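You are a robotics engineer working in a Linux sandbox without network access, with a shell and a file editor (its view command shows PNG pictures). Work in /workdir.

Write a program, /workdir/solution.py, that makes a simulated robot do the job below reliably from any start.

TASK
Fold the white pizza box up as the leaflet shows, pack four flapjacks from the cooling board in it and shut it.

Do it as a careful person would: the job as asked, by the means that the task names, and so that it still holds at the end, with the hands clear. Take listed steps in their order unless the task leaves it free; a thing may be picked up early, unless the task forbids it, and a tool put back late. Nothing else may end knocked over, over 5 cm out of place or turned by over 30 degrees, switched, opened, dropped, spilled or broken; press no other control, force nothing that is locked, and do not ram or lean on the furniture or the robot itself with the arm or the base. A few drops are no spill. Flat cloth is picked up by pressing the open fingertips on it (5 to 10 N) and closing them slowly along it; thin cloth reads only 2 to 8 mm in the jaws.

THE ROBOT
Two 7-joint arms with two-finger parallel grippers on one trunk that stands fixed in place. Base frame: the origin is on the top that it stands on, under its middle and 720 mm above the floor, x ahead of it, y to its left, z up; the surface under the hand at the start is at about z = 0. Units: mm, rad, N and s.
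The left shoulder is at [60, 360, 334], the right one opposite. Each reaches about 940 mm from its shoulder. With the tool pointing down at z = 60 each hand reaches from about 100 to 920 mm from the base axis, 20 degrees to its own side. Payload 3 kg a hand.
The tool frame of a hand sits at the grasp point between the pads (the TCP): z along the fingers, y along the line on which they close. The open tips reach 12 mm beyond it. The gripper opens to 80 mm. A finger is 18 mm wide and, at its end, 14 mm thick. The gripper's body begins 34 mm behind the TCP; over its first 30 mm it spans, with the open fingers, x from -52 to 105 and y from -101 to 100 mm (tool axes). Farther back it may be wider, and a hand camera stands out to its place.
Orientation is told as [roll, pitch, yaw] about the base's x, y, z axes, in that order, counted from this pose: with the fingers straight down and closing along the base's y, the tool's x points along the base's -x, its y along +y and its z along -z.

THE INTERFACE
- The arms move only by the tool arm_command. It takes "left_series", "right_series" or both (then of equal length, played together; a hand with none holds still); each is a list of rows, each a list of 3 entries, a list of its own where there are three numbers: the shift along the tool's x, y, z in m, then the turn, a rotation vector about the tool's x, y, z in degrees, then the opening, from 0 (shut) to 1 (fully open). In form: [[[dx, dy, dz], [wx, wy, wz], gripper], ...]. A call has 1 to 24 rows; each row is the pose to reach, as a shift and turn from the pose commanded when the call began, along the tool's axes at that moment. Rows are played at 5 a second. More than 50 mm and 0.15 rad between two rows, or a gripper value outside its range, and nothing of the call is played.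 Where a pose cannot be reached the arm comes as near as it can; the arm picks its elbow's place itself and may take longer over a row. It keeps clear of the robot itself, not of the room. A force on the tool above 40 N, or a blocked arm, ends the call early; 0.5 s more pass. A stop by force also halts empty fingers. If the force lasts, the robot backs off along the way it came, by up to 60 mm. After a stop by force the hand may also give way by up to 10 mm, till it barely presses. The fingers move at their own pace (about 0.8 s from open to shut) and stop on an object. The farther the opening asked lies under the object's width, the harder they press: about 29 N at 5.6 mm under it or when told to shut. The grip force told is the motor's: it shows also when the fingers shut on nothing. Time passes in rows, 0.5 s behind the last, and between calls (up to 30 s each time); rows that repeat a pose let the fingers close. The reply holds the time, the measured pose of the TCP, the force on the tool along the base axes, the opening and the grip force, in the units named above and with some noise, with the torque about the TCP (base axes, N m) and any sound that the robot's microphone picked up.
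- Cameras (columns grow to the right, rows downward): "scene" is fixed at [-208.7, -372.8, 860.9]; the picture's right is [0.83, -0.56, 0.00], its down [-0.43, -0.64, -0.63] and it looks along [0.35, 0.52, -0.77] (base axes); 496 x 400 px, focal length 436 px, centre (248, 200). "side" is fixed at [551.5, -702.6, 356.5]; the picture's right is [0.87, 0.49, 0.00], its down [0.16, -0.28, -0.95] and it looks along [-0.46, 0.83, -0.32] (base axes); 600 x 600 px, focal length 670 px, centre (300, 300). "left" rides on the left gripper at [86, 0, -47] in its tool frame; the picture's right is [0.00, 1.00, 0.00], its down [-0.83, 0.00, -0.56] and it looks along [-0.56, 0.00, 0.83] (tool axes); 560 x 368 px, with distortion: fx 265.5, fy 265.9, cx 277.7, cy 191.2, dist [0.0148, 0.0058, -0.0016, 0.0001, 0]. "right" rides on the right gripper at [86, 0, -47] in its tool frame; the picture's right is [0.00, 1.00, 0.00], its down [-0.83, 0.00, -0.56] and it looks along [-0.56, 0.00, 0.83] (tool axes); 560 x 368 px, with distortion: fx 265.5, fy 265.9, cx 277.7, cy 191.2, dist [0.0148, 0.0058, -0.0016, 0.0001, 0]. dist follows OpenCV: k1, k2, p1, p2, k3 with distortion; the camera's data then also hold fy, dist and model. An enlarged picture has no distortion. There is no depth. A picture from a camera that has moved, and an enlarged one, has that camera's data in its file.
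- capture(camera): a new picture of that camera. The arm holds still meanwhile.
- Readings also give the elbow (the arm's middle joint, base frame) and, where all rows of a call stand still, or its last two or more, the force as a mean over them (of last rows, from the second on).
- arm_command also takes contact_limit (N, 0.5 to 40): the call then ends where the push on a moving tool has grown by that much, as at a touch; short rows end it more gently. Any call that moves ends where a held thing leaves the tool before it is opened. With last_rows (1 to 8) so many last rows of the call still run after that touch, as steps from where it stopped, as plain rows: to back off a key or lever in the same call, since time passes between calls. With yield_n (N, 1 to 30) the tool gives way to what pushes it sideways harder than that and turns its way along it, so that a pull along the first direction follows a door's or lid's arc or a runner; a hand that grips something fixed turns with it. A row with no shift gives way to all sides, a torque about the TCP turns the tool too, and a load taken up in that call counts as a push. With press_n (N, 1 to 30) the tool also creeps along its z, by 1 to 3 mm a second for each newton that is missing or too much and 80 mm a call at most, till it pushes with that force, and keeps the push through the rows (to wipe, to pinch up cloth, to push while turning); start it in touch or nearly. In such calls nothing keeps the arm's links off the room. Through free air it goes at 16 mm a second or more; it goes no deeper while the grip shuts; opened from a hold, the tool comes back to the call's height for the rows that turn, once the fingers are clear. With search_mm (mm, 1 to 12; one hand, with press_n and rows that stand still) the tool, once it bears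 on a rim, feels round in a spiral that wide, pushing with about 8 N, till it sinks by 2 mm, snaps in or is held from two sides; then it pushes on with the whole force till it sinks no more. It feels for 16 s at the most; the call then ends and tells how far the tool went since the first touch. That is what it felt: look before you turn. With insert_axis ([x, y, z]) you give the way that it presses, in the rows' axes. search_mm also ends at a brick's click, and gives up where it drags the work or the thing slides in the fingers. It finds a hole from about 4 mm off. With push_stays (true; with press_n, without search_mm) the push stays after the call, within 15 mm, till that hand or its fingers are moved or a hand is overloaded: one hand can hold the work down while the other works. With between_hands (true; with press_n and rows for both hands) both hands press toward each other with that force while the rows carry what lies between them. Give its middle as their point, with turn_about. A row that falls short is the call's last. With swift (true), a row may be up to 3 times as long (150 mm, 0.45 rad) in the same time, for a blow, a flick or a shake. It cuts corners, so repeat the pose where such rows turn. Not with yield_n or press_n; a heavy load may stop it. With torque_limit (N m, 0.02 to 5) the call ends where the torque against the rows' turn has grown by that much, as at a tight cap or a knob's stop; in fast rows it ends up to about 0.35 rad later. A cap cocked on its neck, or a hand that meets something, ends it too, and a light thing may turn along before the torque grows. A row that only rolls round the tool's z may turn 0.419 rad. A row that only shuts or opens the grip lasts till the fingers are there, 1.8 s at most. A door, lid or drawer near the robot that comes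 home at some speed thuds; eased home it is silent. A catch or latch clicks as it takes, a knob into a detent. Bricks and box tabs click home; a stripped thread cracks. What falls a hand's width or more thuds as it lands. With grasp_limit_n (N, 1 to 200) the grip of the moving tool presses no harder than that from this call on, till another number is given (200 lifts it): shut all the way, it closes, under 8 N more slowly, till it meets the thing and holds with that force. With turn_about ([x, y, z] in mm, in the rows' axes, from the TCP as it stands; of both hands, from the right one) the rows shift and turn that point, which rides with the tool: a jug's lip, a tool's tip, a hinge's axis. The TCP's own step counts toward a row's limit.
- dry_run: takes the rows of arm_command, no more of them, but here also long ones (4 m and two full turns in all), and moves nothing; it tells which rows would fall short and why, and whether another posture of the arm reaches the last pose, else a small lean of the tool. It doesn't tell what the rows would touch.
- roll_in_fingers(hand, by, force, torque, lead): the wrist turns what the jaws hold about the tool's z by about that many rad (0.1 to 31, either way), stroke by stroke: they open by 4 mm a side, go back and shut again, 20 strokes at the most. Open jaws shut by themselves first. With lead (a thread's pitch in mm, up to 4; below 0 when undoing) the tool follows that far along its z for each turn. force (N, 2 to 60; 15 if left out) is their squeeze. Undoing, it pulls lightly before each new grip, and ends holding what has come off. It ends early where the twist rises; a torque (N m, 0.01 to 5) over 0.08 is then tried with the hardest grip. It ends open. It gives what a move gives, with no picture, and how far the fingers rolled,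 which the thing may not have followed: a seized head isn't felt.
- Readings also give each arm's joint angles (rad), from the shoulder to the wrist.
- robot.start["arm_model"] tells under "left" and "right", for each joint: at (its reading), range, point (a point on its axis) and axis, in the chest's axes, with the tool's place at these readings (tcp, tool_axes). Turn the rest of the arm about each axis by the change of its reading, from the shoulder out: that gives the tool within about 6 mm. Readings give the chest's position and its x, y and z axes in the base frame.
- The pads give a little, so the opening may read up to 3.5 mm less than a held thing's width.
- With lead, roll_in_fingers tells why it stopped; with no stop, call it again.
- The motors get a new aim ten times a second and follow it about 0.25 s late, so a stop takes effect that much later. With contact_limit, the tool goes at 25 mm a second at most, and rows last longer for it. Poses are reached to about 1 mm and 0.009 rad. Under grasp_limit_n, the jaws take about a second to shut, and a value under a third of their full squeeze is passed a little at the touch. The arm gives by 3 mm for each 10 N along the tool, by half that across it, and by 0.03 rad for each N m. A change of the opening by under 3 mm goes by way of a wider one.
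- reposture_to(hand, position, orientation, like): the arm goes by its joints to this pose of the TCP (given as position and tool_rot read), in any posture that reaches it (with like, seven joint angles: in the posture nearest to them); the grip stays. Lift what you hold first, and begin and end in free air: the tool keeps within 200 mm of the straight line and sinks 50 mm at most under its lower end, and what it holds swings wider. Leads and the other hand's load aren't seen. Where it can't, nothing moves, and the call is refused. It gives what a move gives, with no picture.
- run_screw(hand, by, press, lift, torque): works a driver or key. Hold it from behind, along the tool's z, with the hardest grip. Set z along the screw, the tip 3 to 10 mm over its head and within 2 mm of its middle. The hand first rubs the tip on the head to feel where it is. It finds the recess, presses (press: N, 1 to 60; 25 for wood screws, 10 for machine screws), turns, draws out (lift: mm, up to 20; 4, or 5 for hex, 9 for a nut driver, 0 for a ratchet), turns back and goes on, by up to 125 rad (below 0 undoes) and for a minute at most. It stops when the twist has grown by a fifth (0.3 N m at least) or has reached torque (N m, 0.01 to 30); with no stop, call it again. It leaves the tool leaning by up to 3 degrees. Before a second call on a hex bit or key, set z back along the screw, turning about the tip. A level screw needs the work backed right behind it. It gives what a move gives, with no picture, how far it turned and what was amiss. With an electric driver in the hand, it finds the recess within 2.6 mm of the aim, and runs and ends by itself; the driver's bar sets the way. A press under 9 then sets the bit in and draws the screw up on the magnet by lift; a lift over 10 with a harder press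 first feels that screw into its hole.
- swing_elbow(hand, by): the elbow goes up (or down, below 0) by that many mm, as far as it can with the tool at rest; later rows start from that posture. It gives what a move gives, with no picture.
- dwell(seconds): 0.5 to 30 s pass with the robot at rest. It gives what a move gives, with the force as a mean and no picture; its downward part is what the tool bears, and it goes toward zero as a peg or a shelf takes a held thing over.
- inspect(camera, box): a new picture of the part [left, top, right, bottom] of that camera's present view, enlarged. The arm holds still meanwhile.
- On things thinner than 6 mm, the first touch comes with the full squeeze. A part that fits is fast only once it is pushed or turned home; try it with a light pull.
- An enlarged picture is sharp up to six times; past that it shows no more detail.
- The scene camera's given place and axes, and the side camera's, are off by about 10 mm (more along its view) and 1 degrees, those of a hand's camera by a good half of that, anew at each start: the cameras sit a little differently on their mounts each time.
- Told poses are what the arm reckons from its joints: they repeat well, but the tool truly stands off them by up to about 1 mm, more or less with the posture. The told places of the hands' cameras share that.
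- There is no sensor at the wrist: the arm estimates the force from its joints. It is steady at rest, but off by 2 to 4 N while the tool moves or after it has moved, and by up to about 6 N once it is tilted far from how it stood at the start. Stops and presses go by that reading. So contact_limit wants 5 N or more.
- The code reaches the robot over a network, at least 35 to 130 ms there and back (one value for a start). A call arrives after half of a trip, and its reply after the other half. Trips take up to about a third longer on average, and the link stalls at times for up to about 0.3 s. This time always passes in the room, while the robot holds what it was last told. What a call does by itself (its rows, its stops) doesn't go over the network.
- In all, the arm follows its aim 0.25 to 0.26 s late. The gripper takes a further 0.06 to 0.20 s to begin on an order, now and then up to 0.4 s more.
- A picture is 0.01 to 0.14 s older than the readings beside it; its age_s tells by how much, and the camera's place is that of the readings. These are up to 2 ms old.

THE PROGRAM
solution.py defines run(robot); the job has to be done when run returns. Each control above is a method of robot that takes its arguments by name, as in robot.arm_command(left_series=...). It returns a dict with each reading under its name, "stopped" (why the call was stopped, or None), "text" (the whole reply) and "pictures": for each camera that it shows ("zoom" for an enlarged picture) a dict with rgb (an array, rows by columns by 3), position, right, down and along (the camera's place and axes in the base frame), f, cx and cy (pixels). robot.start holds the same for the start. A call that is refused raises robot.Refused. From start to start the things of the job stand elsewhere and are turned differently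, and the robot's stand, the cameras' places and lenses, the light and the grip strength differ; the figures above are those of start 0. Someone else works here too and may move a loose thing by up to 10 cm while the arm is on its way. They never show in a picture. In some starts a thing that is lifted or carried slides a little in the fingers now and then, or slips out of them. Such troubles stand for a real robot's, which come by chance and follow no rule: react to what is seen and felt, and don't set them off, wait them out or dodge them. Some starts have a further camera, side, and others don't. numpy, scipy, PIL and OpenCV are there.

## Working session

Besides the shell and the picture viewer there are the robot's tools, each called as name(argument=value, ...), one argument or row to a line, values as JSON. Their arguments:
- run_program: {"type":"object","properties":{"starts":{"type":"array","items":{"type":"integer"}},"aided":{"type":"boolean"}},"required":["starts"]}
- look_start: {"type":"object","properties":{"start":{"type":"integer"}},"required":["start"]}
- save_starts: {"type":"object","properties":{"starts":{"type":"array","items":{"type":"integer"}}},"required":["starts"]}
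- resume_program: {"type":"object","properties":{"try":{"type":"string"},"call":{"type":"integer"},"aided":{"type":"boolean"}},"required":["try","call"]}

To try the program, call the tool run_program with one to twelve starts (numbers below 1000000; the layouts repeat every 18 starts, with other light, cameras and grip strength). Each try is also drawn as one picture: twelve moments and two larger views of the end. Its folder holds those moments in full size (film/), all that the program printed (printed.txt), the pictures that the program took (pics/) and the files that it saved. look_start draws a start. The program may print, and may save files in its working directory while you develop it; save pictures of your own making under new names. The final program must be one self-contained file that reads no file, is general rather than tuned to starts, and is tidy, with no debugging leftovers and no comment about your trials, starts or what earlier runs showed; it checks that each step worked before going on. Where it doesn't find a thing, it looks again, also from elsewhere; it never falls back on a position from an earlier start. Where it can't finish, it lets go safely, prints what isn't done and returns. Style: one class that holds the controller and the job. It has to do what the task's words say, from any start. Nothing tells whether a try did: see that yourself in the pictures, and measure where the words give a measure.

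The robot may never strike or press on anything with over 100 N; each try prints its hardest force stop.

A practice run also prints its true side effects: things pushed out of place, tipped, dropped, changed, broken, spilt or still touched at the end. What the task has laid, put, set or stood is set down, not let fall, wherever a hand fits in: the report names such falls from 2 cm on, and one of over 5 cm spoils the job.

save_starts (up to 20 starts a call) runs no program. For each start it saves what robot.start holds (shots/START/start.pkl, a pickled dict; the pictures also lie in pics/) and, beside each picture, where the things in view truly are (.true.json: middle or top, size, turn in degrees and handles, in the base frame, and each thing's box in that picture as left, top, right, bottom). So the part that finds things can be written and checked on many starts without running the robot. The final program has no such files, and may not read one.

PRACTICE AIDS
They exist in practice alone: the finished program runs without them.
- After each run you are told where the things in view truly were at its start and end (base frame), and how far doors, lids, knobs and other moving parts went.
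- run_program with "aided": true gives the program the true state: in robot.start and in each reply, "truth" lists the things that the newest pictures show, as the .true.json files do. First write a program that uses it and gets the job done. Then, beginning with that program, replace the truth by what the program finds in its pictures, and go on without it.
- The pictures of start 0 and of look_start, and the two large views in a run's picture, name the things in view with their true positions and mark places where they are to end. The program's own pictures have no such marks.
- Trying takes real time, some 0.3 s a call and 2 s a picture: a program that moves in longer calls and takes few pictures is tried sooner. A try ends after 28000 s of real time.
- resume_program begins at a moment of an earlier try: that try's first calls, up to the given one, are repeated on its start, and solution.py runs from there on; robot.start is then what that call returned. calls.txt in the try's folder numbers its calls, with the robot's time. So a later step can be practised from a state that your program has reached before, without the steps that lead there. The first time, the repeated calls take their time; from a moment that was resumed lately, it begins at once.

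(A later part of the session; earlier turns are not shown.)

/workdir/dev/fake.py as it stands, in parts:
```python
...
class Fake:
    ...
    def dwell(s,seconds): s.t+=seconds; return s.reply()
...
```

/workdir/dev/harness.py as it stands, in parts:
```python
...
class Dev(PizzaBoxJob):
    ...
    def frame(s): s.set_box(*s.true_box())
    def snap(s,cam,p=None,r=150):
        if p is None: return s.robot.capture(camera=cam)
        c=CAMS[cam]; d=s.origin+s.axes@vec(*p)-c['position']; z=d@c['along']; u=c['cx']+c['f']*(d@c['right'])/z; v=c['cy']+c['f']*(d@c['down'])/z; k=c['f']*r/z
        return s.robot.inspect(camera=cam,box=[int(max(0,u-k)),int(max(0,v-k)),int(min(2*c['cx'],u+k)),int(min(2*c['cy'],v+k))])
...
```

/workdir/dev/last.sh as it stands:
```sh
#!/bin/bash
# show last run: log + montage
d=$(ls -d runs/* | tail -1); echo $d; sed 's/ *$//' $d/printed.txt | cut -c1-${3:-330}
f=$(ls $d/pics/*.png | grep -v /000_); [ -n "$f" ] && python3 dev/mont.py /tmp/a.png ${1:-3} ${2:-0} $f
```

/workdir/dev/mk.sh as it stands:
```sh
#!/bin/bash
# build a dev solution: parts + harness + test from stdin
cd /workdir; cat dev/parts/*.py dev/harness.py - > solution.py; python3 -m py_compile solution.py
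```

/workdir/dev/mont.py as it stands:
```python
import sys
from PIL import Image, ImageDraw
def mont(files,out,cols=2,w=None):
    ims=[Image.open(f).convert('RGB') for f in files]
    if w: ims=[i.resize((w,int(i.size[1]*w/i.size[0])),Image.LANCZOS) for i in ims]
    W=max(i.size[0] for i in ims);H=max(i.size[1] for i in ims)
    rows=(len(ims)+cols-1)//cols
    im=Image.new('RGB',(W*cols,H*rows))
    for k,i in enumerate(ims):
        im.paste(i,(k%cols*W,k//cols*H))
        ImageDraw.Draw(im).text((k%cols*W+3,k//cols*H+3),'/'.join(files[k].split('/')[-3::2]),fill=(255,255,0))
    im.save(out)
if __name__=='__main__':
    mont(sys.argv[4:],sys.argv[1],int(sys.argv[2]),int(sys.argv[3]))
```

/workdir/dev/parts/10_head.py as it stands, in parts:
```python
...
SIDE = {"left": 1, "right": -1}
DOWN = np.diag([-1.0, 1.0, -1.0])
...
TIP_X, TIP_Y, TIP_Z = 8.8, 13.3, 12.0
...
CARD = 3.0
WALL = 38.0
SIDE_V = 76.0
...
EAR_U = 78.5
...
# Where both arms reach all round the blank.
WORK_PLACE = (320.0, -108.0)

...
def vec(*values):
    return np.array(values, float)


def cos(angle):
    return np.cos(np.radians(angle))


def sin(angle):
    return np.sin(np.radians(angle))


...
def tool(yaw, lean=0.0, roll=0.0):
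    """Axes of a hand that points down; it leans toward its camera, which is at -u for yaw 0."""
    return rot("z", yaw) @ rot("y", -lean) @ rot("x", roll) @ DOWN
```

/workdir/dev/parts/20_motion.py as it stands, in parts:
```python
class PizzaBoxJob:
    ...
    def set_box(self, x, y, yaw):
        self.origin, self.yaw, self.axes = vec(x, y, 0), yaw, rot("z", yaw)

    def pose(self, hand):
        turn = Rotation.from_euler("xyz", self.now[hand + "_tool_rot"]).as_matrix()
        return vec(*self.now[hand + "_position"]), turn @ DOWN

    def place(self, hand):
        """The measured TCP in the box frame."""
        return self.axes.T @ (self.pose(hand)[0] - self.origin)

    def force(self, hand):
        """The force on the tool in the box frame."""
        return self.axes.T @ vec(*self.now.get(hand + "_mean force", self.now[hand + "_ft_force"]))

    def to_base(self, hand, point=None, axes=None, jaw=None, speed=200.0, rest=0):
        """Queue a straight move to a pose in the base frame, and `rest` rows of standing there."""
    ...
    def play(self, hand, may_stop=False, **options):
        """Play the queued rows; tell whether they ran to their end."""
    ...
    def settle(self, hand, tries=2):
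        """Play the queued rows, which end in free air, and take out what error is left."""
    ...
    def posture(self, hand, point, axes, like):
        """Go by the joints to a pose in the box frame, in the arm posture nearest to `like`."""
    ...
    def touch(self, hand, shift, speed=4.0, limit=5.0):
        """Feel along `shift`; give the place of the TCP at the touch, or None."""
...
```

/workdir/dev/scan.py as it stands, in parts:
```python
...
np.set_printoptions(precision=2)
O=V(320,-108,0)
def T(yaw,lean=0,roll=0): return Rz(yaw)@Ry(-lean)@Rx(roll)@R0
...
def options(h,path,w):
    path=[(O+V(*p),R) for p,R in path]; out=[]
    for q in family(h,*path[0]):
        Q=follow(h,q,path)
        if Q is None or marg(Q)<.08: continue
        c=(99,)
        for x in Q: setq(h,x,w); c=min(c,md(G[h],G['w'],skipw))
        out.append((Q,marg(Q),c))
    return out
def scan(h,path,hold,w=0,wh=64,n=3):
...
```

```bash
cd /workdir/dev; time python3 - <<'E'
from scan import *
print('back ears')
for u,l in((-60,20),(-100,10),(-140,0)):
  scan('right',[((115,-105,60),T(180)),((115,-105,35),T(180)),((65,-50,35),T(180)),((115,-50,60),T(180)),((115,60,60),T(180)),((115,60,35),T(180)),((65,10,35),T(180))],[((u,0,70),T(0,l)),((u,0,16),T(0,l))],n=2)
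for u,y,l in((60,0,-35),(60,180,22),(180,180,0),(180,0,0)):
  print('front ears',u,y,l)
  H=[((u,0,70),T(y,l)),((u,0,18),T(y,l))]
  scan('left',[((-115,105,70),T(0)),((-115,105,35),T(0)),((-65,50,35),T(0)),((-115,50,70),T(0)),((-115,-60,70),T(0)),((-115,-60,35),T(0)),((-65,-10,35),T(0)),((-175,0,70),T(0)),((-175,0,13),T(0))],H,n=2)
  scan('left',[((-150,0,70),T(-90)),((-150,0,20),T(-90)),((-70,0,70),T(-90)),((-70,0,25),T(-90))],H,n=2)
E
```

```text
back ears
right 11 5
   37 left_l6b right_l5c | 15 right_hand w_leaflet | 16 left_l5a w_pole | m 0.44 0.62 [-1.1, 0.8, 1.2, 2.6, -1.3, 0.8, -1.9] [2.1, 0.6, -0.8, 2.4, 0.2, 0.3, 1.2]
   28 left_l6b right_l5c | 15 right_hand w_leaflet | 16 left_l5a w_pole | m 0.42 0.62 [-0.8, 0.5, 1.0, 2.6, -1.1, 0.5, -2.0] [2.1, 0.6, -0.8, 2.4, 0.2, 0.3, 1.2]
right 11 9
   39 left_l5c right_l5c | 15 right_hand w_leaflet | 47 left_cam w_table | m 0.44 0.60 [-1.1, 0.8, 1.2, 2.6, -1.3, 0.8, -1.9] [1.7, 0.4, -0.4, 2.4, -0.1, 0.3, 1.4]
   41 left_l6b right_l5c | 15 right_hand w_leaflet | 45 left_l4 w_pole | m 0.44 0.60 [-1.1, 0.8, 1.2, 2.6, -1.3, 0.8, -1.9] [1.9, 0.4, -0.6, 2.4, 0.2, 0.3, 1.2]
right 11 12
   43 left_l6c right_l5c | 15 right_hand w_leaflet | 50 left_hand w_table | m 0.44 0.59 [-1.1, 0.8, 1.2, 2.6, -1.3, 0.8, -1.9] [1.3, 0.3, -0.0, 2.4, 0.0, 0.4, 1.3]
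   43 left_l6c right_l5c | 15 right_hand w_leaflet | 59 left_cam w_bracket | m 0.44 0.60 [-1.1, 0.8, 1.2, 2.6, -1.3, 0.8, -1.9] [1.5, 0.3, -0.2, 2.4, 0.2, 0.4, 1.2]
front ears 60 0 -35
left 10 14
   26 left_bbox right_cam | 24 left_cam w_bracket | 36 right_bbox w_table | m 0.30 0.72 [1.7, 0.2, -0.4, 2.7, 0.3, 0.2, 1.0] [0.6, 0.4, -0.0, 2.3, 0.4, 1.0, 0.3]
   26 left_bbox right_cam | 19 left_l5a w_pole | 36 right_bbox w_table | m 0.32 0.72 [1.9, 0.2, -0.6, 2.7, 0.5, 0.3, 0.8] [0.6, 0.4, -0.0, 2.3, 0.4, 1.0, 0.3]
left 14 14
   -18 left_hand right_cam | 45 left_hand w_bracket | 36 right_bbox w_table | m 0.58 0.72 [1.3, 0.3, -0.0, 2.5, -0.0, 0.4, -0.2] [0.6, 0.4, -0.0, 2.3, 0.4, 1.0, 0.3]
   -18 left_hand right_cam | 45 left_hand w_bracket | 36 right_bbox w_table | m 0.59 0.72 [1.6, 0.3, -0.2, 2.4, 0.2, 0.4, -0.4] [0.6, 0.4, -0.0, 2.3, 0.4, 1.0, 0.3]
front ears 60 180 22
left 10 15
   1 left_l5c right_l5c | 19 left_l5a w_pole | 41 right_cam w_table | m 0.32 0.57 [1.9, 0.2, -0.6, 2.7, 0.5, 0.3, 0.8] [0.6, 0.3, -0.0, 2.5, 0.3, 0.7, -2.8]
   -12 left_l5c right_l5c | 24 left_cam w_bracket | 41 right_cam w_table | m 0.30 0.57 [1.7, 0.2, -0.4, 2.7, 0.3, 0.2, 1.0] [0.6, 0.3, -0.0, 2.5, 0.3, 0.7, -2.8]
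left 14 15
   -6 left_nub right_l5c | 45 left_hand w_bracket | 41 right_cam w_table | m 0.59 0.57 [1.6, 0.3, -0.2, 2.4, 0.2, 0.4, -0.4] [0.6, 0.3, -0.0, 2.5, 0.3, 0.7, -2.8]
   -6 left_nub right_l5c | 45 left_hand w_bracket | 41 right_cam w_table | m 0.60 0.57 [1.8, 0.4, -0.4, 2.4, 0.4, 0.4, -0.5] [0.6, 0.3, -0.0, 2.5, 0.3, 0.7, -2.8]
front ears 180 180 0
left 10 15
   62 left_l6c right_l5c | 24 left_cam w_bracket | 52 right_hand w_table | m 0.30 0.76 [1.4, 0.2, -0.2, 2.7, 0.1, 0.2, 1.1] [-0.6, 0.7, 1.0, 2.3, -1.0, 0.7, -1.9]
   62 left_l6c right_l5c | 24 left_cam w_bracket | 52 right_hand w_table | m 0.30 0.76 [1.7, 0.2, -0.4, 2.7, 0.3, 0.2, 1.0] [-0.6, 0.7, 1.0, 2.3, -1.0, 0.7, -1.9]
left 14 15
   25 left_hand right_l5c | 45 left_hand w_bracket | 52 right_hand w_table | m 0.58 0.66 [1.3, 0.3, -0.0, 2.5, -0.0, 0.4, -0.2] [-0.7, 1.0, 1.2, 2.3, -1.3, 1.0, -1.8]
   18 left_nub right_l5c | 45 left_hand w_bracket | 52 right_hand w_table | m 0.60 0.68 [1.8, 0.4, -0.4, 2.4, 0.4, 0.4, -0.5] [1.0, 0.4, -0.4, 2.4, 0.4, 0.4, -2.9]
front ears 180 0 0
left 10 15
   62 left_l6c right_l5c | 24 left_cam w_bracket | 52 right_hand w_table | m 0.30 0.76 [1.4, 0.2, -0.2, 2.7, 0.1, 0.2, 1.1] [-0.6, 0.7, 1.0, 2.3, -1.0, 0.7, 1.2]
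   62 left_l6c right_l5c | 24 left_cam w_bracket | 52 right_hand w_table | m 0.30 0.76 [1.7, 0.2, -0.4, 2.7, 0.3, 0.2, 1.0] [-0.6, 0.7, 1.0, 2.3, -1.0, 0.7, 1.2]
left 14 15
   25 left_hand right_l5c | 45 left_hand w_bracket | 52 right_hand w_table | m 0.58 0.66 [1.3, 0.3, -0.0, 2.5, -0.0, 0.4, -0.2] [-0.7, 1.0, 1.2, 2.3, -1.3, 1.0, 1.3]
   18 left_nub right_l5c | 45 left_hand w_bracket | 52 right_hand w_table | m 0.60 0.69 [1.8, 0.4, -0.4, 2.4, 0.4, 0.4, -0.5] [1.0, 0.4, -0.4, 2.4, 0.4, 0.4, 0.2]
real	0m44.683s
user	0m43.197s
sys	0m0.192s
```

```bash
cd /workdir/dev; sed -i 's/path=\[(O+V(\*p),R) for p,R in path\]/path=[(O+BX@V(*p),BX@R) for p,R in path]/; s/^O=V(320,-108,0)/O=V(320,-108,0); BX=np.eye(3)\ndef box(x,y,a): O[:2]=x,y; BX[:]=Rz(a)/' scan.py; time python3 - <<'E'
from scan import *
for bx in((325,-108,-30),(335,-108,-45)):
  box(*bx); print(bx,'back ears')
  scan('right',[((115,-105,60),T(180)),((115,-105,35),T(180)),((65,-50,35),T(180)),((115,-50,60),T(180)),((115,105,60),T(180)),((115,105,35),T(180)),((65,50,35),T(180))],[((-100,0,70),T(0,10)),((-100,0,16),T(0,10))],n=2)
  H=[((62,0,70),T(180,20)),((62,0,18),T(180,20))]
  scan('left',[((-115,105,70),T(0)),((-115,105,35),T(0)),((-65,50,35),T(0)),((-115,50,70),T(0)),((-115,-105,70),T(0)),((-115,-105,35),T(0)),((-65,-50,35),T(0)),((-175,0,70),T(0)),((-175,0,13),T(0))],H,n=2)
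  scan('left',[((-150,0,70),T(-90)),((-150,0,20),T(-90)),((-70,0,70),T(-90)),((-70,0,25),T(-90))],H,n=2)
  scan('left',[((-150,0,70),T(90)),((-150,0,20),T(90)),((-70,0,70),T(90)),((-70,0,25),T(90))],H,n=2)
E
```

```text
(325, -108, -30) back ears
right 13 14
   71 left_bbox right_bbox | 43 right_hand w_leaflet | 47 left_hand w_table | m 0.24 0.43 [-1.2, 0.5, 1.2, 2.8, -1.3, 0.5, -1.4] [1.3, 0.3, -0.2, 2.6, -0.4, 0.1, 1.0]
   71 left_bbox right_bbox | 43 right_hand w_leaflet | 47 left_hand w_table | m 0.24 0.42 [-1.2, 0.5, 1.2, 2.8, -1.3, 0.5, -1.4] [1.6, 0.3, -0.4, 2.6, 0.0, 0.1, 0.7]
left 14 14
   25 left_l6b right_l5c | -1 left_cam w_bracket | 32 right_cam w_table | m 0.28 0.46 [1.0, 0.2, -0.0, 2.8, -0.0, 0.2, 0.4] [-0.9, 0.8, 1.2, 2.6, -0.8, 0.7, -1.6]
   25 left_l6b right_l5c | -1 left_cam w_bracket | 32 right_cam w_table | m 0.28 0.46 [1.2, 0.2, -0.2, 2.8, 0.1, 0.2, 0.3] [-0.9, 0.8, 1.2, 2.6, -0.8, 0.7, -1.6]
left 14 14
   -10 left_nub right_l5c | 20 left_hand w_bracket | 32 right_cam w_table | m 0.37 0.43 [1.2, 0.2, -0.0, 2.7, 0.0, 0.3, -0.9] [0.5, 0.2, -0.0, 2.6, 0.6, 0.6, -2.6]
   -10 left_nub right_l5c | 20 left_hand w_bracket | 32 right_cam w_table | m 0.37 0.42 [1.2, 0.2, -0.0, 2.7, 0.0, 0.3, -0.9] [0.3, 0.2, 0.2, 2.6, 0.5, 0.6, -2.5]
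left 4 14
   -3 left_hand right_bbox | 20 left_hand w_bracket | 32 right_cam w_table | m 0.31 0.43 [2.2, 0.3, -0.8, 2.6, 0.7, 0.4, 1.8] [0.5, 0.2, -0.0, 2.6, 0.6, 0.6, -2.6]
   -3 left_hand right_bbox | 20 left_hand w_bracket | 32 right_cam w_table | m 0.31 0.42 [2.2, 0.3, -0.8, 2.6, 0.7, 0.4, 1.8] [0.3, 0.2, 0.2, 2.6, 0.5, 0.6, -2.5]
(335, -108, -45) back ears
right 4 16
   71 left_bbox right_bbox | 68 right_cam w_sill | 41 left_hand w_leaflet | m 0.15 0.40 [-1.2, 0.4, 1.2, 2.9, -1.3, 0.4, -1.1] [1.0, 0.3, -0.0, 2.6, -0.5, 0.1, 0.8]
   71 left_bbox right_bbox | 68 right_cam w_sill | 41 left_hand w_leaflet | m 0.11 0.40 [-1.0, 0.2, 1.0, 2.9, -1.0, 0.2, -1.3] [1.0, 0.3, -0.0, 2.6, -0.5, 0.1, 0.8]
left 14 14
   42 left_bbox right_bbox | -42 left_hand w_leaflet | 32 right_cam w_table | m 0.25 0.40 [0.9, 0.2, -0.0, 2.7, 0.0, 0.3, 0.1] [-1.0, 0.8, 1.2, 2.6, -0.9, 0.6, -1.3]
   42 left_bbox right_bbox | -42 left_hand w_leaflet | 32 right_cam w_table | m 0.25 0.40 [0.6, 0.2, 0.2, 2.7, -0.2, 0.3, 0.2] [-1.0, 0.8, 1.2, 2.6, -0.9, 0.6, -1.3]
left 14 14
   -10 left_nub right_l5c | 38 left_hand w_cakes | 45 right_cam w_table | m 0.32 0.38 [1.1, 0.2, -0.0, 2.7, 0.0, 0.2, -1.2] [0.7, 0.2, -0.2, 2.7, 0.8, 0.5, -2.5]
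   -10 left_nub right_l5c | 38 left_hand w_cakes | 44 right_hand w_table | m 0.32 0.39 [1.1, 0.2, -0.0, 2.7, 0.0, 0.2, -1.2] [1.0, 0.2, -0.4, 2.6, 0.9, 0.6, -2.6]
left 7 14
   -3 left_hand right_bbox | 38 left_hand w_cakes | 45 right_cam w_table | m 0.33 0.38 [1.6, 0.2, -0.4, 2.7, 0.3, 0.3, 1.7] [0.7, 0.2, -0.2, 2.7, 0.8, 0.5, -2.5]
   -3 left_hand right_bbox | 38 left_hand w_cakes | 44 right_hand w_table | m 0.33 0.39 [1.6, 0.2, -0.4, 2.7, 0.3, 0.3, 1.7] [1.0, 0.2, -0.4, 2.6, 0.9, 0.6, -2.6]
real	0m33.509s
user	0m32.916s
sys	0m0.130s
```

```bash
cd /workdir/dev; cat > parts/40_fold.py <<'E'
    # ---- folding ----

    def felt(self, hand, way, least, free):
        """Whether the tool, pushing along `way`, meets at least that much more force than `free`."""
        return (free - self.force(hand)) @ vec(*way) >= least

    def clear_hands(self):
        at = self.pose("left")[0]
        self.to_base("left", (at[0] - 20, at[1], max(at[2], 350)), DOWN)
        self.to_base("left", (330, 200, 350))
        self.to_base("left", (220, 90, 260), tool(-45))
        self.play("left")

    def draw_blank(self):
        """Hook two fingertips into the floor's slots and draw the blank to the work place."""
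        axes = tool(0, -35)
        edge = axes @ vec(-TIP_X, 0, TIP_Z)
        self.to("right", vec(-60, 0, 60) - edge, axes, jaw=70)
        self.to("right", vec(-80, 0, CARD + 3) - edge, speed=100)
        self.settle("right", 1)
        top = self.touch("right", (0, 0, -8))
        self.by("right", (8, 0, -2.2), speed=8)
        self.play("right")
        hook = vec(-73, 0, 0) - edge
        hook[2] = top[2] - 2
        self.set_box(*WORK_PLACE, 0.0)
        self.to("right", hook, axes, speed=40)
        self.play("right")
        self.by("right", (-3, 0, 10), speed=50)
        self.to("right", (30, 0, 120))
        self.play("right")

    def hold(self, hand, u, v, axes, like, push=28.0):
        """Press the card to the table with two open fingertips, and keep pressing."""
        low = TIP_Z * -axes[2, 2] + TIP_X * abs(axes[2, 0]) + CARD
        self.to(hand, (u, v, 90), axes, jaw=64)
        self.play(hand)
        self.posture(hand, (u, v, 80), axes, like)
        self.to(hand, (u, v, low + 3), speed=120, rest=1)
        self.to(hand, (u, v, low - 1), speed=5)
        self.play(hand, may_stop=True)
        self.to(hand, rest=4)
        self.play(hand, press_n=push, push_stays=True)

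    def raise_side(self, hand):
        sign = SIDE[hand]
        u = -30 if hand == "left" else 50
        out = vec(0, sign, 0)

        def corner(reach, z, lean=0.0, **how):
            axes = tool(-90 * sign, lean)
            self.to(hand, vec(u, sign * (SIDE_V + reach), z + table) - axes @ vec(-TIP_X, 0, TIP_Z), axes, **how)

        table = 0.0
        corner(WALL + 6, 60, jaw=0)
        self.play(hand)
        self.posture(hand, (u, sign * (SIDE_V + WALL + 6 + TIP_X), 50), tool(-90 * sign), POSTURE[hand + " side"])
        corner(WALL + 5, 3, speed=100)
        self.settle(hand, 1)
        table = self.touch(hand, (0, 0, -7), speed=3.5)[2] - TIP_Z
        corner(WALL + 4, 0.6)
        self.settle(hand, 1)
        free = self.force(hand)
        corner(32, 0.6, speed=12)
        self.play(hand)
        for angle in (10, 20, 30, 38):
            corner(32 * cos(angle), 0.6 + 32 * sin(angle))
        self.play(hand)
        corner(WALL + 3, 18)
        corner(WALL + 4, 4, rest=1)
        corner(WALL - 4, 4, speed=15)
        self.play(hand)
        for angle in range(20, 60, 10):
            corner(WALL * cos(angle) - 2, WALL * sin(angle) - 8.5)
        for angle in range(54, 133, 3):
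            lean = np.clip(angle - 60, 0, 10)
            if angle + lean < 90:
                corner(WALL * cos(angle) + 1.5 * sin(angle) - 10 * sin(lean), WALL * sin(angle) - 8.5, lean)
            else:
                corner(28 * cos(angle) + 1.5 * sin(angle), 1.5 + 28 * sin(angle) - 1.5 * cos(angle), lean)
        self.play(hand)
        self.now = self.robot.dwell(seconds=10)
        corner(10, 40)
        corner(30, 50)
        self.play(hand)

E
cat >> parts/10_head.py <<'E'
POSTURE = {
    "left side": (1.0, 0.2, 0.0, 2.7, 0.0, 0.2, -0.6),
    "right side": (0.4, 0.1, 0.0, 2.9, 0.0, 0.1, -1.2),
    "right holds side": (0.6, 0.2, 0.0, 2.8, 0.0, 0.1, -1.0),
    "left holds side": (0.6, 0.4, 0.4, 2.5, 0.1, 0.1, -0.8),
}


E
./mk.sh <<'E'
def test(j):
    j.frame(); j.clear_hands()
    j.to_base('right',(380,-125,200),tool(0,-35)); j.play('right')
    j.draw_blank(); j.frame()
    j.hold('right',20,-50,tool(90,12),POSTURE['right holds side'])
    j.raise_side('left')
    j.by('right',(0,0,50)); j.to('right',(50,-130,70),tool(90)); j.play('right'); j.frame()
    j.hold('left',10,42,tool(-90,12),POSTURE['left holds side'])
    j.raise_side('right')
E
python3 fake.py 2 7
```

```text
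   4 clear_hands 175 l  arms -24 left_hand right_l5c | world 46 left_t1 w_leaflet | j4 0.18  [ 0.46 -0.78  0.61  2.86  0.49  1.02 -0.13]
   5 test 305 r  arms 18 left_l7 right_l5c | world 31 right_bbox w_leaflet | j4 0.71  [ 0.57  0.07 -0.07  2.33  0.3   1.31  0.34]
   8 draw_blank 183 r  arms 52 left_bbox right_l5c | world 25 right_bbox w_table | j4 0.39  [0.69 0.34 0.1  2.64 0.62 0.72 0.21]
   9 draw_blank 184 r  arms 52 left_bbox right_l5c | world 21 right_bbox w_table | j4 0.40  [0.69 0.35 0.1  2.64 0.62 0.71 0.21]
  11 draw_blank 186 r  arms 52 left_bbox right_l5c | world 19 right_bbox w_table | j4 0.40  [0.69 0.37 0.09 2.62 0.61 0.71 0.21]
  12 draw_blank 191 r  arms 53 left_bbox right_l5c | world 19 right_bbox w_table | j4 0.42  [0.69 0.37 0.09 2.62 0.61 0.71 0.21]
  14 draw_blank 194 r  arms 53 left_bbox right_l5c | world 24 right_bbox w_table | j4 0.40  [ 0.62  0.2  -0.04  2.42  0.37  1.09  0.31]
  17 hold 200 r  arms 82 left_hand right_l5c | world 78 right_hand w_leaflet | j4 0.16  [ 0.66  0.02  0.08  2.87  0.97  0.19 -1.78]
  20 hold 201 r POST arms 85 left_hand right_l5c | world 99   | j4 0.16  [-0.19  0.1   0.91  2.88  0.89  0.11 -1.74]
  22 hold 204 r  arms 88 left_hand right_l5c | world 43 right_cam w_table | j4 0.17  [-0.1   0.47  0.76  2.82  0.77 -0.2  -1.76]
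  23 hold 206 r  arms 99   | world 43 right_cam w_table | j4 0.22  [-0.1   0.47  0.76  2.82  0.77 -0.2  -1.76]
  25 raise_side 219 l  arms 32 left_l7 right_l5c | world 25 left_hand w_leaflet | j4 0.17  [ 0.27  0.25  0.6   2.66 -0.48  0.31 -0.25]
  28 raise_side 220 l POST arms 31 left_l7 right_l5c | world 22 left_hand w_leaflet | j4 0.37  [ 0.98  0.27 -0.01  2.67  0.01  0.2  -0.6 ]
  29 raise_side 222 l  arms 31 left_l6b right_l5c | world 20 left_hand w_leaflet | j4 0.38  [ 0.98  0.39 -0.    2.64  0.01  0.11 -0.6 ]
  31 raise_side 223 l  arms 31 left_l6b right_l5c | world 20 left_hand w_leaflet | j4 0.40  [ 0.98  0.41 -0.    2.63  0.01  0.1  -0.6 ]
  32 raise_side 225 l  arms 30 left_l6b right_l5c | world 21 left_hand w_leaflet | j4 0.41  [ 0.98  0.4  -0.    2.63  0.01  0.11 -0.6 ]
  33 raise_side 228 l  arms 21 left_l6b right_l5c | world 23 left_hand w_leaflet | j4 0.41  [ 1.    0.41 -0.    2.6   0.01  0.12 -0.59]
  35 raise_side 231 l  arms 14 left_l6b right_l5c | world 32 left_hand w_leaflet | j4 0.43  [ 1.01  0.35 -0.01  2.61  0.01  0.18 -0.58]
  36 raise_side 235 l  arms 22 left_l6b right_l5c | world 21 left_hand w_leaflet | j4 0.39  [ 1.    0.4  -0.01  2.61  0.02  0.13 -0.59]
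  42 raise_side 244 l  arms 9 left_l6b right_l5c | world 29 left_hand w_leaflet | j4 0.38  [ 0.78  0.39  0.24  2.6   0.14  0.01 -0.72]
  44 raise_side 244 l  arms 2 left_l6b right_l5c | world 51 left_cam w_leaflet | j4 0.44  [ 0.81  0.42  0.23  2.57  0.14  0.01 -0.7 ]
  55 raise_side 248 l  arms -1 left_l7 right_l5c | world 37 left_hand w_leaflet | j4 0.40  [ 1.03  0.25 -0.03  2.64  0.03  0.25 -0.6 ]
  57 test 309 r  arms 21 left_l6b right_l5c | world 68 right_cam w_table | j4 0.12  [ 0.19  0.07  0.17  2.92 -0.07  0.16 -1.14]
  58 hold 200 l  arms 76 left_l6b right_l5c | world 53 left_cam w_leaflet | j4 0.45  [ 0.81  0.31  0.2   2.48  0.28  0.19 -0.85]
  61 hold 201 l POST arms 76 left_l6b right_l5c | world 48 left_cam w_leaflet | j4 0.55  [ 0.67  0.35  0.31  2.48  0.1   0.15 -0.71]
  63 hold 204 l  arms 78 left_bbox right_bbox | world 20 left_l5c w_leaflet | j4 0.57  [ 0.73  0.54  0.24  2.43  0.06  0.02 -0.71]
  65 hold 206 l  arms 85 left_bbox right_bbox | world 20 left_l5c w_leaflet | j6 0.59  [ 0.73  0.54  0.24  2.43  0.06  0.02 -0.71]
  65 raise_side 219 r  arms 85 left_bbox right_bbox | world 99   | j4 0.12  [ 0.19  0.06  0.17  2.92 -0.06  0.16 -1.15]
  68 raise_side 220 r POST arms 79 left_l6c right_l5c | world 84 right_hand w_table | j4 0.12  [ 0.39  0.16 -0.01  2.9   0.01  0.08 -1.2 ]
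  69 raise_side 222 r  arms 71 left_l6b right_l5c | world 49 right_hand w_table | j4 0.16  [ 0.38  0.32  0.    2.86  0.01 -0.03 -1.2 ]
  71 raise_side 223 r  arms 71 left_l6b right_l5c | world 45 right_hand w_table | j4 0.18  [ 0.38  0.33  0.    2.86  0.01 -0.05 -1.2 ]
  72 raise_side 225 r  arms 70 left_l6b right_l5c | world 46 right_hand w_table | j4 0.18  [ 0.39  0.33  0.    2.85  0.02 -0.04 -1.2 ]
  73 raise_side 228 r  arms 63 left_l6b right_l5c | world 46 right_hand w_table | j4 0.18  [ 0.42  0.33  0.    2.84  0.03 -0.03 -1.18]
  75 raise_side 231 r  arms 58 left_bbox right_bbox | world 52 right_hand w_table | j4 0.18  [ 0.44  0.25 -0.    2.86  0.03  0.03 -1.16]
  77 raise_side 235 r  arms 65 left_l6b right_l5c | world 50 right_hand w_table | j4 0.16  [ 0.41  0.32  0.    2.85  0.03 -0.03 -1.19]
  82 raise_side 244 r  arms 38 left_bbox right_bbox | world 50 right_hand w_table | j4 0.16  [-0.15  0.31  0.58  2.86  0.17 -0.05 -1.33]
  84 raise_side 244 r  arms 28 left_bbox right_bbox | world 64 right_hand w_table | j4 0.18  [-0.08  0.33  0.54  2.84  0.17 -0.06 -1.31]
  95 raise_side 248 r  arms 37 left_bbox right_bbox | world 75 right_hand w_table | j4 0.14  [ 0.44  0.12 -0.02  2.89  0.02  0.13 -1.17]
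time 95
```

```bash
cd /workdir/dev; python3 - <<'E'
s=open('parts/10_head.py').read()
s=s.replace('"right holds side": (0.6, 0.2, 0.0, 2.8, 0.0, 0.1, -1.0)','"right holds side": (-0.1, 0.3, 0.4, 2.6, -2.2, -0.2, 0.8)').replace('"right side": (0.4, 0.1, 0.0, 2.9, 0.0, 0.1, -1.2)','"right side": (-0.5, 0.3, 0.6, 2.8, -1.4, 0.2, -0.2)')
open('parts/10_head.py','w').write(s)
s=open('parts/40_fold.py').read()
s=s.replace('''        at = self.pose("left")[0]
''','''        self.to_base("right", (400, -125, 250), DOWN)
        self.play("right")
        at = self.pose("left")[0]
''').replace('(220, 90, 260), tool(-45)','(250, 130, 260), tool(-45)')
open('parts/40_fold.py','w').write(s)
E
./mk.sh <<'E'
def test(j):
    j.frame(); j.clear_hands()
    j.to_base('right',(380,-125,200),tool(0,-35)); j.play('right')
    j.draw_blank(); j.frame()
    j.hold('right',15,-50,tool(90,12),POSTURE['right holds side'])
    j.raise_side('left')
    j.by('right',(0,0,50)); j.to('right',(50,-130,70),tool(90)); j.play('right'); j.frame()
    j.hold('left',10,42,tool(-90,12),POSTURE['left holds side'])
    j.raise_side('right')
E
python3 fake.py 1 7
```

```text
time 97
```

run_program(
  starts=[8],
  aided=true,
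)

```text
start 8: the program ran to its end; ended at 106 s after 45 calls; force stops 0; side effects: bake box is still touched; picture: runs/017_start8/film.png
truly, at the start (base frame, mm): white pizza box middle [158.0, -114.0, 2.0], turned -93.0 degrees; flapjack middle [202.0, 226.0, 19.0], turned -91.0 degrees; white pizza box inside top [159.0, -114.0, 3.0], turned -93.0 degrees; flapjack middle [98.0, 226.0, 19.0], turned -84.0 degrees; flapjack middle [202.0, 134.0, 19.0], turned -83.0 degrees; flapjack middle [98.0, 134.0, 19.0], turned -87.0 degrees; leaflet middle [430.0, 280.0, 133.0], turned -90.0 degrees; white pizza box lid flap middle [445.0, -129.0, 2.0], turned to 0.0 degrees (shut 90.0, open 0.0); white pizza box left lid wing middle [361.0, -38.0, 2.0], turned to 0.0 degrees (shut 90.0, open 0.0); white pizza box lid middle [354.0, -124.0, 2.0], turned to 0.0 degrees (shut 90.0, open 0.0); white pizza box left back ear middle [262.0, -24.0, 2.0], turned to 0.0 degrees (shut 90.0, open 0.0)
truly, at the end (base frame, mm): white pizza box middle [323.0, -116.0, 1.0], turned -89.0 degrees; flapjack middle [202.0, 226.0, 19.0], turned -91.0 degrees; white pizza box inside top [325.0, -116.0, 3.0], turned -89.0 degrees; flapjack middle [98.0, 226.0, 19.0], turned -84.0 degrees; flapjack middle [202.0, 134.0, 19.0], turned -83.0 degrees; flapjack middle [98.0, 134.0, 19.0], turned -87.0 degrees; white pizza box left side middle [322.0, -35.0, 20.0], turned to 75.5 degrees (shut 90.0, open 0.0); white pizza box right side middle [324.0, -197.0, 20.0], turned to 77.5 degrees (shut 90.0, open 0.0); white pizza box right back ear middle [424.0, -195.0, 20.0], turned to 0.1 degrees (shut 90.0, open 0.0); white pizza box left back ear middle [422.0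, -34.0, 20.0], turned to 0.1 degrees (shut 90.0, open 0.0); white pizza box back wall middle [424.0, -115.0, 2.0], turned to 0.2 degrees (shut 90.0, open 0.0); white pizza box left front ear middle [220.0, -37.0, 20.0], turned to 0.0 degrees (shut 90.0, open 0.0); white pizza box front wall middle [222.0, -118.0, 2.0], turned to 0.1 degrees (shut 90.0, open 0.0); white pizza box wall top middle [200.0, -119.0, 2.0], turned to -0.0 degrees (shut 90.0, open 0.0); white pizza box right front ear middle [223.0, -199.0, 20.0], turned to 0.0 degrees (shut 90.0, open 0.0); white pizza box inner wall middle [178.0, -119.0, 2.0], turned to -0.0 degrees (shut 90.0, open 0.0)
truly, parts that move: white pizza box lid flap turns from 90 (shut) to 0 (open) degrees: 0 at the start, 0 to 0 on the way, 0 at the end; white pizza box left lid wing turns from 90 (shut) to 0 (open) degrees: 0 at the start, 0 to 0 on the way, 0 at the end; white pizza box lid turns from 90 (shut) to 0 (open) degrees: 0 at the start, 0 to 0 on the way, 0 at the end; white pizza box left back ear turns from 90 (shut) to 0 (open) degrees: 0 at the start, 0 to 0.1 on the way, 0.1 at the end; white pizza box right lid wing turns from 90 (shut) to 0 (open) degrees: 0 at the start, 0 to 0 on the way, 0 at the end; white pizza box back wall turns from 90 (shut) to 0 (open) degrees: -0 at the start, -0 to 0.2 on the way, 0.2 at the end; white pizza box right back ear turns from 90 (shut) to 0 (open) degrees: 0 at the start, 0 to 0.2 on the way, 0.1 at the end; white pizza box left side turns from 90 (shut) to 0 (open) degrees: 0 at the start, -0.1 to 128 on the way, 75.5 at the end
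```

```bash
cd /workdir; dev/last.sh
```

```text
runs/017_start8
1 clear_hands  t2 R[241.8   0.4 249.8] F[3 0 1] w80.0 BOX(158,-114,2 y-3 t0)
2 clear_hands  t6 L[ 79.1 248.8 260. ] F[ 0 -1  0] w80.0
3 test  t8 R[222.3  -0.3 200.4] F[1 1 0] w80.0
4 draw_blank  t10 R[-80.3  -0.2  20.4] F[1 2 0] w70.1
5 draw_blank  t11 R[-80.3  -0.6  21.7] F[ 2  1 -1] w70.1
6 draw_blank  t13 R[-80.1  -0.   18.3] F[1 0 2] w70.1  TOUCH6
7 draw_blank  t15 R[-72.2   0.1  16.2] F[1 1 1] w70.1 BOX(160,-115,2 y-3 t0)
8 draw_blank  t20 R[-72.7   0.8  16.6] F[2 1 0] w70.1 BOX(321,-114,2 y0 t0)
9 draw_blank  t21 R[ 29.9  -0.2 121.3] F[0 1 1] w70.1
10 hold  t25 R[ 14.5 -49.2  90.6] F[1 0 1] w64.0
11 hold repo t30 R[ 15.  -49.8  80.5] F[ 1 -2  2] w64.0
12 hold  t32 R[ 14.9 -50.   16.7] F[ 2 -1  5] w64.0
13 hold  t34 R[ 14.9 -50.   16.3] F[ 3 -5 25] w64.0
14 raise_side  t35 L[-30.1 128.   72.8] F[-2 -2  1] w0.0
15 raise_side repo t37 L[-30.3 129.3  49.9] F[ 1 -1 -1] w0.0
16 raise_side  t38 L[-30.2 127.7  15.4] F[ 0 -1  0] w0.0
17 raise_side  t39 L[-30.  127.9  14.5] F[-1 -2 -1] w0.0
18 raise_side  t41 L[-30.  128.2  12.4] F[-1 -2  0] w0.0  TOUCH6
19 raise_side  t42 L[-29.6 126.6  12.3] F[-1 -2  1] w0.0
20 raise_side  t42 L[-30.6 127.2  13.4] F[-1 -2  0] w0.0
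21 raise_side  t44 L[-30.5 123.3  12.9] F[-2 14  4] w0.0
22 raise_side  t46 L[-31.4 117.4  31.4] F[-5 18  2] w0.0 ls=28
23 raise_side  t47 L[-30.3 122.   16.2] F[0 6 2] w0.0 ls=7
24 raise_side  t52 L[-29.9  80.4  39.7] F[-3  4  3] w0.0 BOX(321,-116,1 y0 t0) ls=104
25 raise_side  t54 L[-30.   70.3  35.3] F[-1  2  4] w0.0 ls=127
26 raise_side dwel t65 L[-29.9  70.2  35. ] F[-1  2  4] w0.0 R[ 14.7 -50.8  16.1] F[ 2 -7 26] w64.0 ls=128
27 raise_side  t66 L[-30.7 114.5  62.7] F[ 0 -2 -2] w0.0 ls=76
28 test  t68 R[  50.3 -129.3   62.1] F[ 3 -1  0] w64.0
29 hold  t69 L[10.  41.5 90. ] F[-1 -1 -1] w63.4
30 hold repo t70 L[ 9.9 41.9 80.1] F[-2 -2  0] w63.4
31 hold  t72 L[10.1 42.1 16.9] F[-1 -2  2] w63.4
32 hold  t74 L[11.1 40.6 16.3] F[-6  6 24] w63.4
33 raise_side  t75 R[  50.1 -127.8   63.8] F[ 2 -1  1] w0.0
34 raise_side repo t78 R[  50.1 -129.    50.1] F[ 2 -1 -1] w0.0
35 raise_side  t79 R[  50.1 -127.8   14.9] F[ 1 -1 -2] w0.0
36 raise_side  t81 R[  50.  -128.    12.3] F[ 1 -3  1] w0.0  TOUCH6
37 raise_side  t82 R[  49.7 -126.4   12.5] F[ 2 -3  0] w0.0
38 raise_side  t83 R[  50.7 -127.1   13.4] F[ 2 -3  0] w0.0
39 raise_side  t84 R[  52.1 -124.1   13.5] F[  6 -20   3] w0.0
40 raise_side  t86 R[  52.1 -117.2   34.2] F[  6 -21   5] w0.0 BOX(323,-116,1 y1 t0) rs=33
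41 raise_side  t87 R[  50.9 -123.3   16.8] F[  3 -13   0] w0.0 rs=10
42 raise_side  t93 R[ 50.5 -79.7  38.9] F[ 1 -8  1] w0.0 rs=110
43 raise_side  t95 R[ 50.4 -70.8  34.5] F[ 2 -6  1] w0.0 rs=130
44 raise_side dwel t105 L[12.2 40.8 16.4] F[-5  9 26] w63.4 R[ 50.4 -70.7  34.3] F[ 2 -7  0] w0.0 rs=131
45 raise_side  t106 R[  50.2 -114.6   63.1] F[ 2 -2 -1] w0.0 rs=78
```

```bash
cd /workdir/dev; cat >> parts/40_fold.py <<'E'
    def fold_ears(self, hand, end, most=150):
        """Sweep the two ears at one end (+1 back, -1 front) inward, well past square."""
        axes, jaw, side = tool(90 + 90 * end), 50.0, 77.0
        for sign in (1, -1):
            def finger(angle, z, gap=0.0, **how):
                along = vec(end * cos(angle), -sign * sin(angle), 0)
                normal = vec(end * sin(angle), sign * cos(angle), 0)
                height = np.interp(angle, (70, 110), (35, 19))
                hinge = vec(end * EAR_U, sign * (SIDE_V + height * cos(side)), z + TIP_Z)
                off = CARD / 2 + gap + TIP_X * abs(normal[0]) + TIP_Y / 2 * abs(normal[1])
                self.to(hand, hinge + 30 * along + off * normal - vec(0, sign * (jaw + TIP_Y) / 2, 0), axes,
                        jaw=jaw, **how)

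            finger(0, 55, gap=5, rest=1)
            finger(0, 20, gap=5, speed=100, rest=1)
            for angle in np.linspace(0, most, 19):
                finger(angle, 20)
            self.to(hand, rest=5)
            self.play(hand)
            finger(most - 25, 24)
            finger(most - 50, 34)
            finger(most - 70, 55, speed=60)
            self.play(hand)

E
python3 - <<'E'
s=open('parts/10_head.py').read()
s=s.replace('''}

''','''    "left holds front": (1.7, 0.4, -0.4, 2.4, -0.1, 0.3, 1.4),
    "right ears": (-1.1, 0.8, 1.2, 2.6, -1.3, 0.8, -1.9),
    "right holds back": (0.6, 0.4, 0.0, 2.3, 0.4, 1.0, 0.3),
}

''').replace('(320.0, -108.0)','(320.0, -112.0)')
open('parts/10_head.py','w').write(s)
E
./mk.sh <<'E'
def test(j):
    j.frame()
    if hasattr(j,'fake'):
        j.clear_hands(); j.posture('right',(50,-114,63),tool(90),POSTURE['right side']); j.posture('left',(10,42,16),tool(-90,12),POSTURE['left holds side']); print('---')
    j.by('left',(0,0,70)); j.to('left',(-90,30,90),tool(-90)); j.play('left')
    j.hold('left',-100,0,tool(0,10),POSTURE['left holds front'],15)
    j.to('right',(110,-40,80),tool(180)); j.play('right')
    j.posture('right',(110,-30,75),tool(180),POSTURE['right ears'])
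    j.fold_ears('right',1)
    j.to('right',(170,0,120)); j.to('right',(170,0,120),tool(90)); j.to('right',(170,0,120),tool(0,-35)); j.play('right')
    j.posture('right',(170,0,120),tool(0,-35),POSTURE['right holds back'])
    j.hold('right',52,0,tool(0,-35),POSTURE['right holds back'])
    j.by('left',(0,0,60))
    j.fold_ears('left',-1)
E
python3 fake.py 1 7
```

```text
---
  53 test 341 r  arms 99   | world 9 right_l6b w_wall | j2 1.02  [-0.39  0.71  0.9   1.96 -0.25  1.28  0.67]
  56 test 342 r POST arms 99   | world 9 right_l6b w_wall | j2 1.02  [ 0.51  0.48 -0.08  1.96  0.29  1.29  0.26]
  72 fold_ears 273 l  arms 11 left_bbox right_cam | world 66 left_hand w_table | j4 0.65  [ 1.33  0.46 -0.15  2.39  0.22  0.31  0.99]
  79 fold_ears 273 l  arms 11 left_l5c right_l5c | world 66 left_hand w_table | j4 0.67  [ 1.37  0.52 -0.15  2.27  0.21  0.37  1.05]
  82 fold_ears 273 l  arms 4 left_l5c right_l5c | world 66 left_hand w_table | j4 0.78  [ 1.36  0.53 -0.15  2.24  0.21  0.38  1.04]
  83 fold_ears 277 l  arms 14 left_l5c right_l5c | world 70 left_hand w_table | j4 0.73  [ 1.45  0.42 -0.18  2.31  0.17  0.43  1.13]
time 83
```

```bash
cd /workdir/dev; sed -i 's/"right holds back": (0.6, 0.4, 0.0, 2.3, 0.4, 1.0, 0.3)/"right holds back": (-0.7, 0.8, 1.1, 2.4, -1.0, 0.8, -1.9)/' parts/10_head.py
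./mk.sh <<'E'
def test(j):
    j.frame()
    if hasattr(j,'fake'):
        j.clear_hands(); j.posture('right',(50,-114,63),tool(90),POSTURE['right side']); j.posture('left',(10,42,16),tool(-90,12),POSTURE['left holds side']); print('---')
    j.by('left',(0,0,70)); j.to('left',(-90,30,90),tool(-90)); j.play('left')
    j.hold('left',-100,0,tool(0,10),POSTURE['left holds front'],15)
    j.to('right',(110,-40,80),tool(180)); j.play('right')
    j.posture('right',(110,-30,75),tool(180),POSTURE['right ears'])
    j.fold_ears('right',1)
    j.hold('right',160,0,tool(180),POSTURE['right holds back'],15)
    j.by('left',(0,0,60))
    j.fold_ears('left',-1)
    j.to('left',(-180,0,60),jaw=0); j.play('left')
    j.by('right',(0,0,60))
    j.hold('right',45,0,tool(180,10),POSTURE['right holds back'])
    j.snap('left'); j.snap('right')
E
python3 fake.py 1 7
```

```text
---
time 83
```

resume_program(
  try="017_start8",
  call=45,
  aided=true,
)

```text
start 8: the program ran to its end; ended at 169 s after 30 calls; force stops 0; side effects: bake box is still touched; picture: runs/018_start8/film.png
truly, at the start (base frame, mm): white pizza box middle [158.0, -114.0, 2.0], turned -93.0 degrees; flapjack middle [202.0, 226.0, 19.0], turned -91.0 degrees; white pizza box inside top [159.0, -114.0, 3.0], turned -93.0 degrees; flapjack middle [98.0, 226.0, 19.0], turned -84.0 degrees; flapjack middle [202.0, 134.0, 19.0], turned -83.0 degrees; flapjack middle [98.0, 134.0, 19.0], turned -87.0 degrees; leaflet middle [430.0, 280.0, 133.0], turned -90.0 degrees; white pizza box lid flap middle [445.0, -129.0, 2.0], turned to 0.0 degrees (shut 90.0, open 0.0); white pizza box left lid wing middle [361.0, -38.0, 2.0], turned to 0.0 degrees (shut 90.0, open 0.0); white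 pizza box lid middle [354.0, -124.0, 2.0], turned to 0.0 degrees (shut 90.0, open 0.0); white pizza box left back ear middle [262.0, -24.0, 2.0], turned to 0.0 degrees (shut 90.0, open 0.0)
truly, at the end (base frame, mm): white pizza box middle [323.0, -117.0, 1.0], turned -89.0 degrees; flapjack middle [202.0, 226.0, 19.0], turned -91.0 degrees; white pizza box inside top [325.0, -117.0, 3.0], turned -89.0 degrees; flapjack middle [98.0, 226.0, 19.0], turned -84.0 degrees; flapjack middle [202.0, 134.0, 19.0], turned -83.0 degrees; flapjack middle [98.0, 134.0, 19.0], turned -87.0 degrees; white pizza box back wall middle [424.0, -115.0, 1.0], turned to 0.2 degrees (shut 90.0, open 0.0); white pizza box inner wall middle [178.0, -119.0, 2.0], turned to -0.0 degrees (shut 90.0, open 0.0); white pizza box left back ear middle [403.0, -54.0, 26.0], turned to 81.1 degrees (shut 90.0, open 0.0); white pizza box right back ear middle [406.0, -177.0, 25.0], turned to 78.8 degrees (shut 90.0, open 0.0); white pizza box wall top middle [200.0, -119.0, 2.0], turned to 0.3 degrees (shut 90.0, open 0.0); white pizza box left side middle [322.0, -34.0, 20.0], turned to 71.6 degrees (shut 90.0, open 0.0); white pizza box front wall middle [222.0, -118.0, 2.0], turned to -0.0 degrees (shut 90.0, open 0.0); white pizza box right side middle [324.0, -199.0, 20.0], turned to 73.6 degrees (shut 90.0, open 0.0); white pizza box right front ear middle [242.0, -178.0, 26.0], turned to 81.3 degrees (shut 90.0, open 0.0); white pizza box left front ear middle [241.0, -58.0, 27.0], turned to 82.7 degrees (shut 90.0, open 0.0)
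truly, parts that move: white pizza box lid flap turns from 90 (shut) to 0 (open) degrees: 0 at the start, 0 to 0 on the way, 0 at the end; white pizza box left lid wing turns from 90 (shut) to 0 (open) degrees: 0 at the start, 0 to 0.1 on the way, 0.1 at the end; white pizza box lid turns from 90 (shut) to 0 (open) degrees: 0 at the start, -0.1 to 0.1 on the way, 0.1 at the end; white pizza box left back ear turns from 90 (shut) to 0 (open) degrees: 0 at the start, 0 to 152.1 on the way, 81.1 at the end; white pizza box right lid wing turns from 90 (shut) to 0 (open) degrees: 0 at the start, 0 to 0.1 on the way, 0.1 at the end; white pizza box back wall turns from 90 (shut) to 0 (open) degrees: -0 at the start, -0.1 to 0.2 on the way, 0.2 at the end; white pizza box right back ear turns from 90 (shut) to 0 (open) degrees: 0 at the start, 0 to 148.2 on the way, 78.8 at the end; white pizza box left side turns from 90 (shut) to 0 (open) degrees: 0 at the start, -0.1 to 128 on the way, 71.6 at the end
```

```bash
cd /workdir; dev/last.sh 2
```

```text
runs/018_start8
1 test  t108 L[-92.   30.7  79.8] F[-1 -1  0] w63.4 BOX(322,-116,2 y1 t0) ls=76 rs=78
2 hold  t111 L[-102.9    0.3   79.2] F[-1 -1 -1] w63.4
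3 hold repo t111 L[-100.1   -0.1   80.1] F[-1 -1 -1] w63.4
4 hold  t114 L[-99.6  -0.2  16.7] F[-1  0  5] w63.4
5 hold  t115 L[-99.6  -0.2  16.5] F[-2  4 14] w63.4
6 test  t118 R[110.3 -40.2  79.2] F[ 3 -1  0] w0.0
7 test repo t119 R[109.8 -30.3  75.4] F[2 0 0] w0.0
8 fold_ears  t124 R[67.4 18.4 31.8] F[ 3 -2  0] w49.9 lbe=138 ls=80
9 fold_ears  t126 R[58.3 23.1 31.6] F[ 3 -2  0] w49.9 lbe=152 ls=73
10 fold_ears  t128 R[94.6 23.4 66.7] F[2 0 0] w49.9 lbe=81 ls=71
11 fold_ears  t133 R[ 67.  -17.8  32.7] F[ 2 -1 -2] w49.9 rbe=131 rs=81
12 fold_ears  t136 R[ 58.  -23.8  32.1] F[ 3 -1 -1] w49.9 rbe=148 rs=76
13 fold_ears  t137 R[ 94.1 -24.2  66.9] F[ 1 -1  0] w49.9 rbe=79 rs=73
14 hold  t138 R[159.7   1.1  90.6] F[ 1 -1 -2] w64.3
15 hold repo t139 R[159.7  -0.2  80. ] F[ 2 -2 -1] w64.3
16 hold  t141 R[160.   -0.3  15.3] F[ 1 -2  1] w64.3
17 hold  t143 R[160.   -0.3  15.1] F[-2 -4 14] w64.3
18 fold_ears  t148 L[-70.9  16.7  26.8] F[-3 -2  1] w49.9 lfe=131 ls=78
19 fold_ears  t150 L[-58.1  24.   25.9] F[-1 -3 -1] w49.9 lfe=155 ls=73
20 fold_ears  t152 L[-94.9  24.   60.9] F[-1 -1 -1] w49.9 lfe=83
21 fold_ears  t157 L[-66.3 -18.   26.2] F[-2 -2 -2] w49.9 rfe=137 rs=77
22 fold_ears  t159 L[-57.8 -23.3  26.7] F[-2 -2  0] w49.9 rfe=152 rs=75
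23 fold_ears  t161 L[-94.6 -23.2  60.8] F[0 0 1] w49.9 rfe=81
24 test  t162 L[-179.6   -0.    53.8] F[ 0 -1  0] w0.0
25 hold  t164 R[45.  -0.4 84.8] F[1 0 0] w64.3 ls=72 rs=74
26 hold repo t165 R[45.   0.2 80.3] F[ 2  0 -1] w64.3
27 hold  t167 R[45.2 -0.1 16.6] F[1 0 4] w64.3
28 hold  t168 R[45.2 -0.1 15.7] F[ 0 -5 24] w64.3
29 snap capt t0
30 snap capt t0
```

View /tmp/a.png

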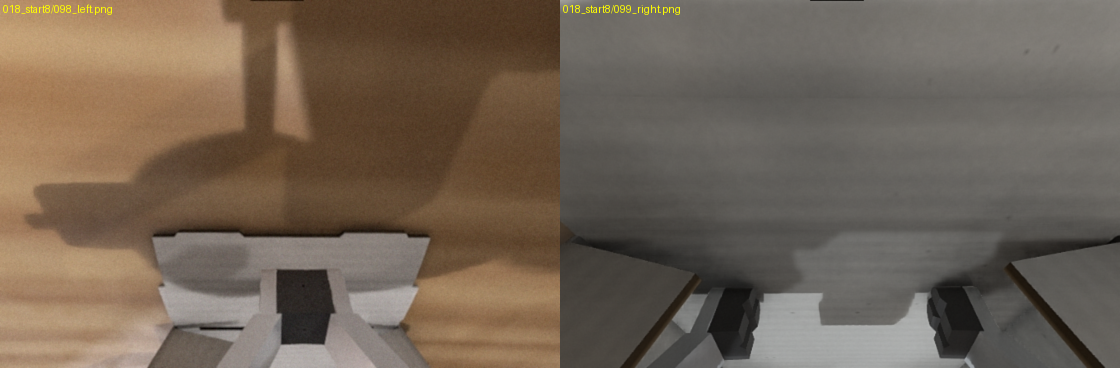

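```bash
cd /workdir/dev; tail -n 3 ../runs/018_start8/calls.txt; ./mk.sh <<'E'
def test(j):
    j.frame(); h='left'; table=0
    def corner(s,z,lean=0,**how):
        A=tool(0,lean); j.to(h,vec(-END_U-s,0,z+table)-A@vec(-TIP_X,0,TIP_Z),A,**how)
    corner(85,3,speed=100); j.settle(h,1)
    table=j.touch(h,(0,0,-7),speed=3.5)[2]-TIP_Z
    corner(84,.6); j.settle(h,1)
    corner(77,.6,speed=12); j.play(h)
    for A in ((5,10),(15,20),(25,30),(35,40)):
        for a in A: corner((77-a*.15)*cos(a),.6+(77-a*.15)*sin(a))
        j.play(h)
    corner(84,30); j.play(h)
E
```

```text
73 168.5 s arm_command
74 168.5 s capture
75 168.6 s capture
```

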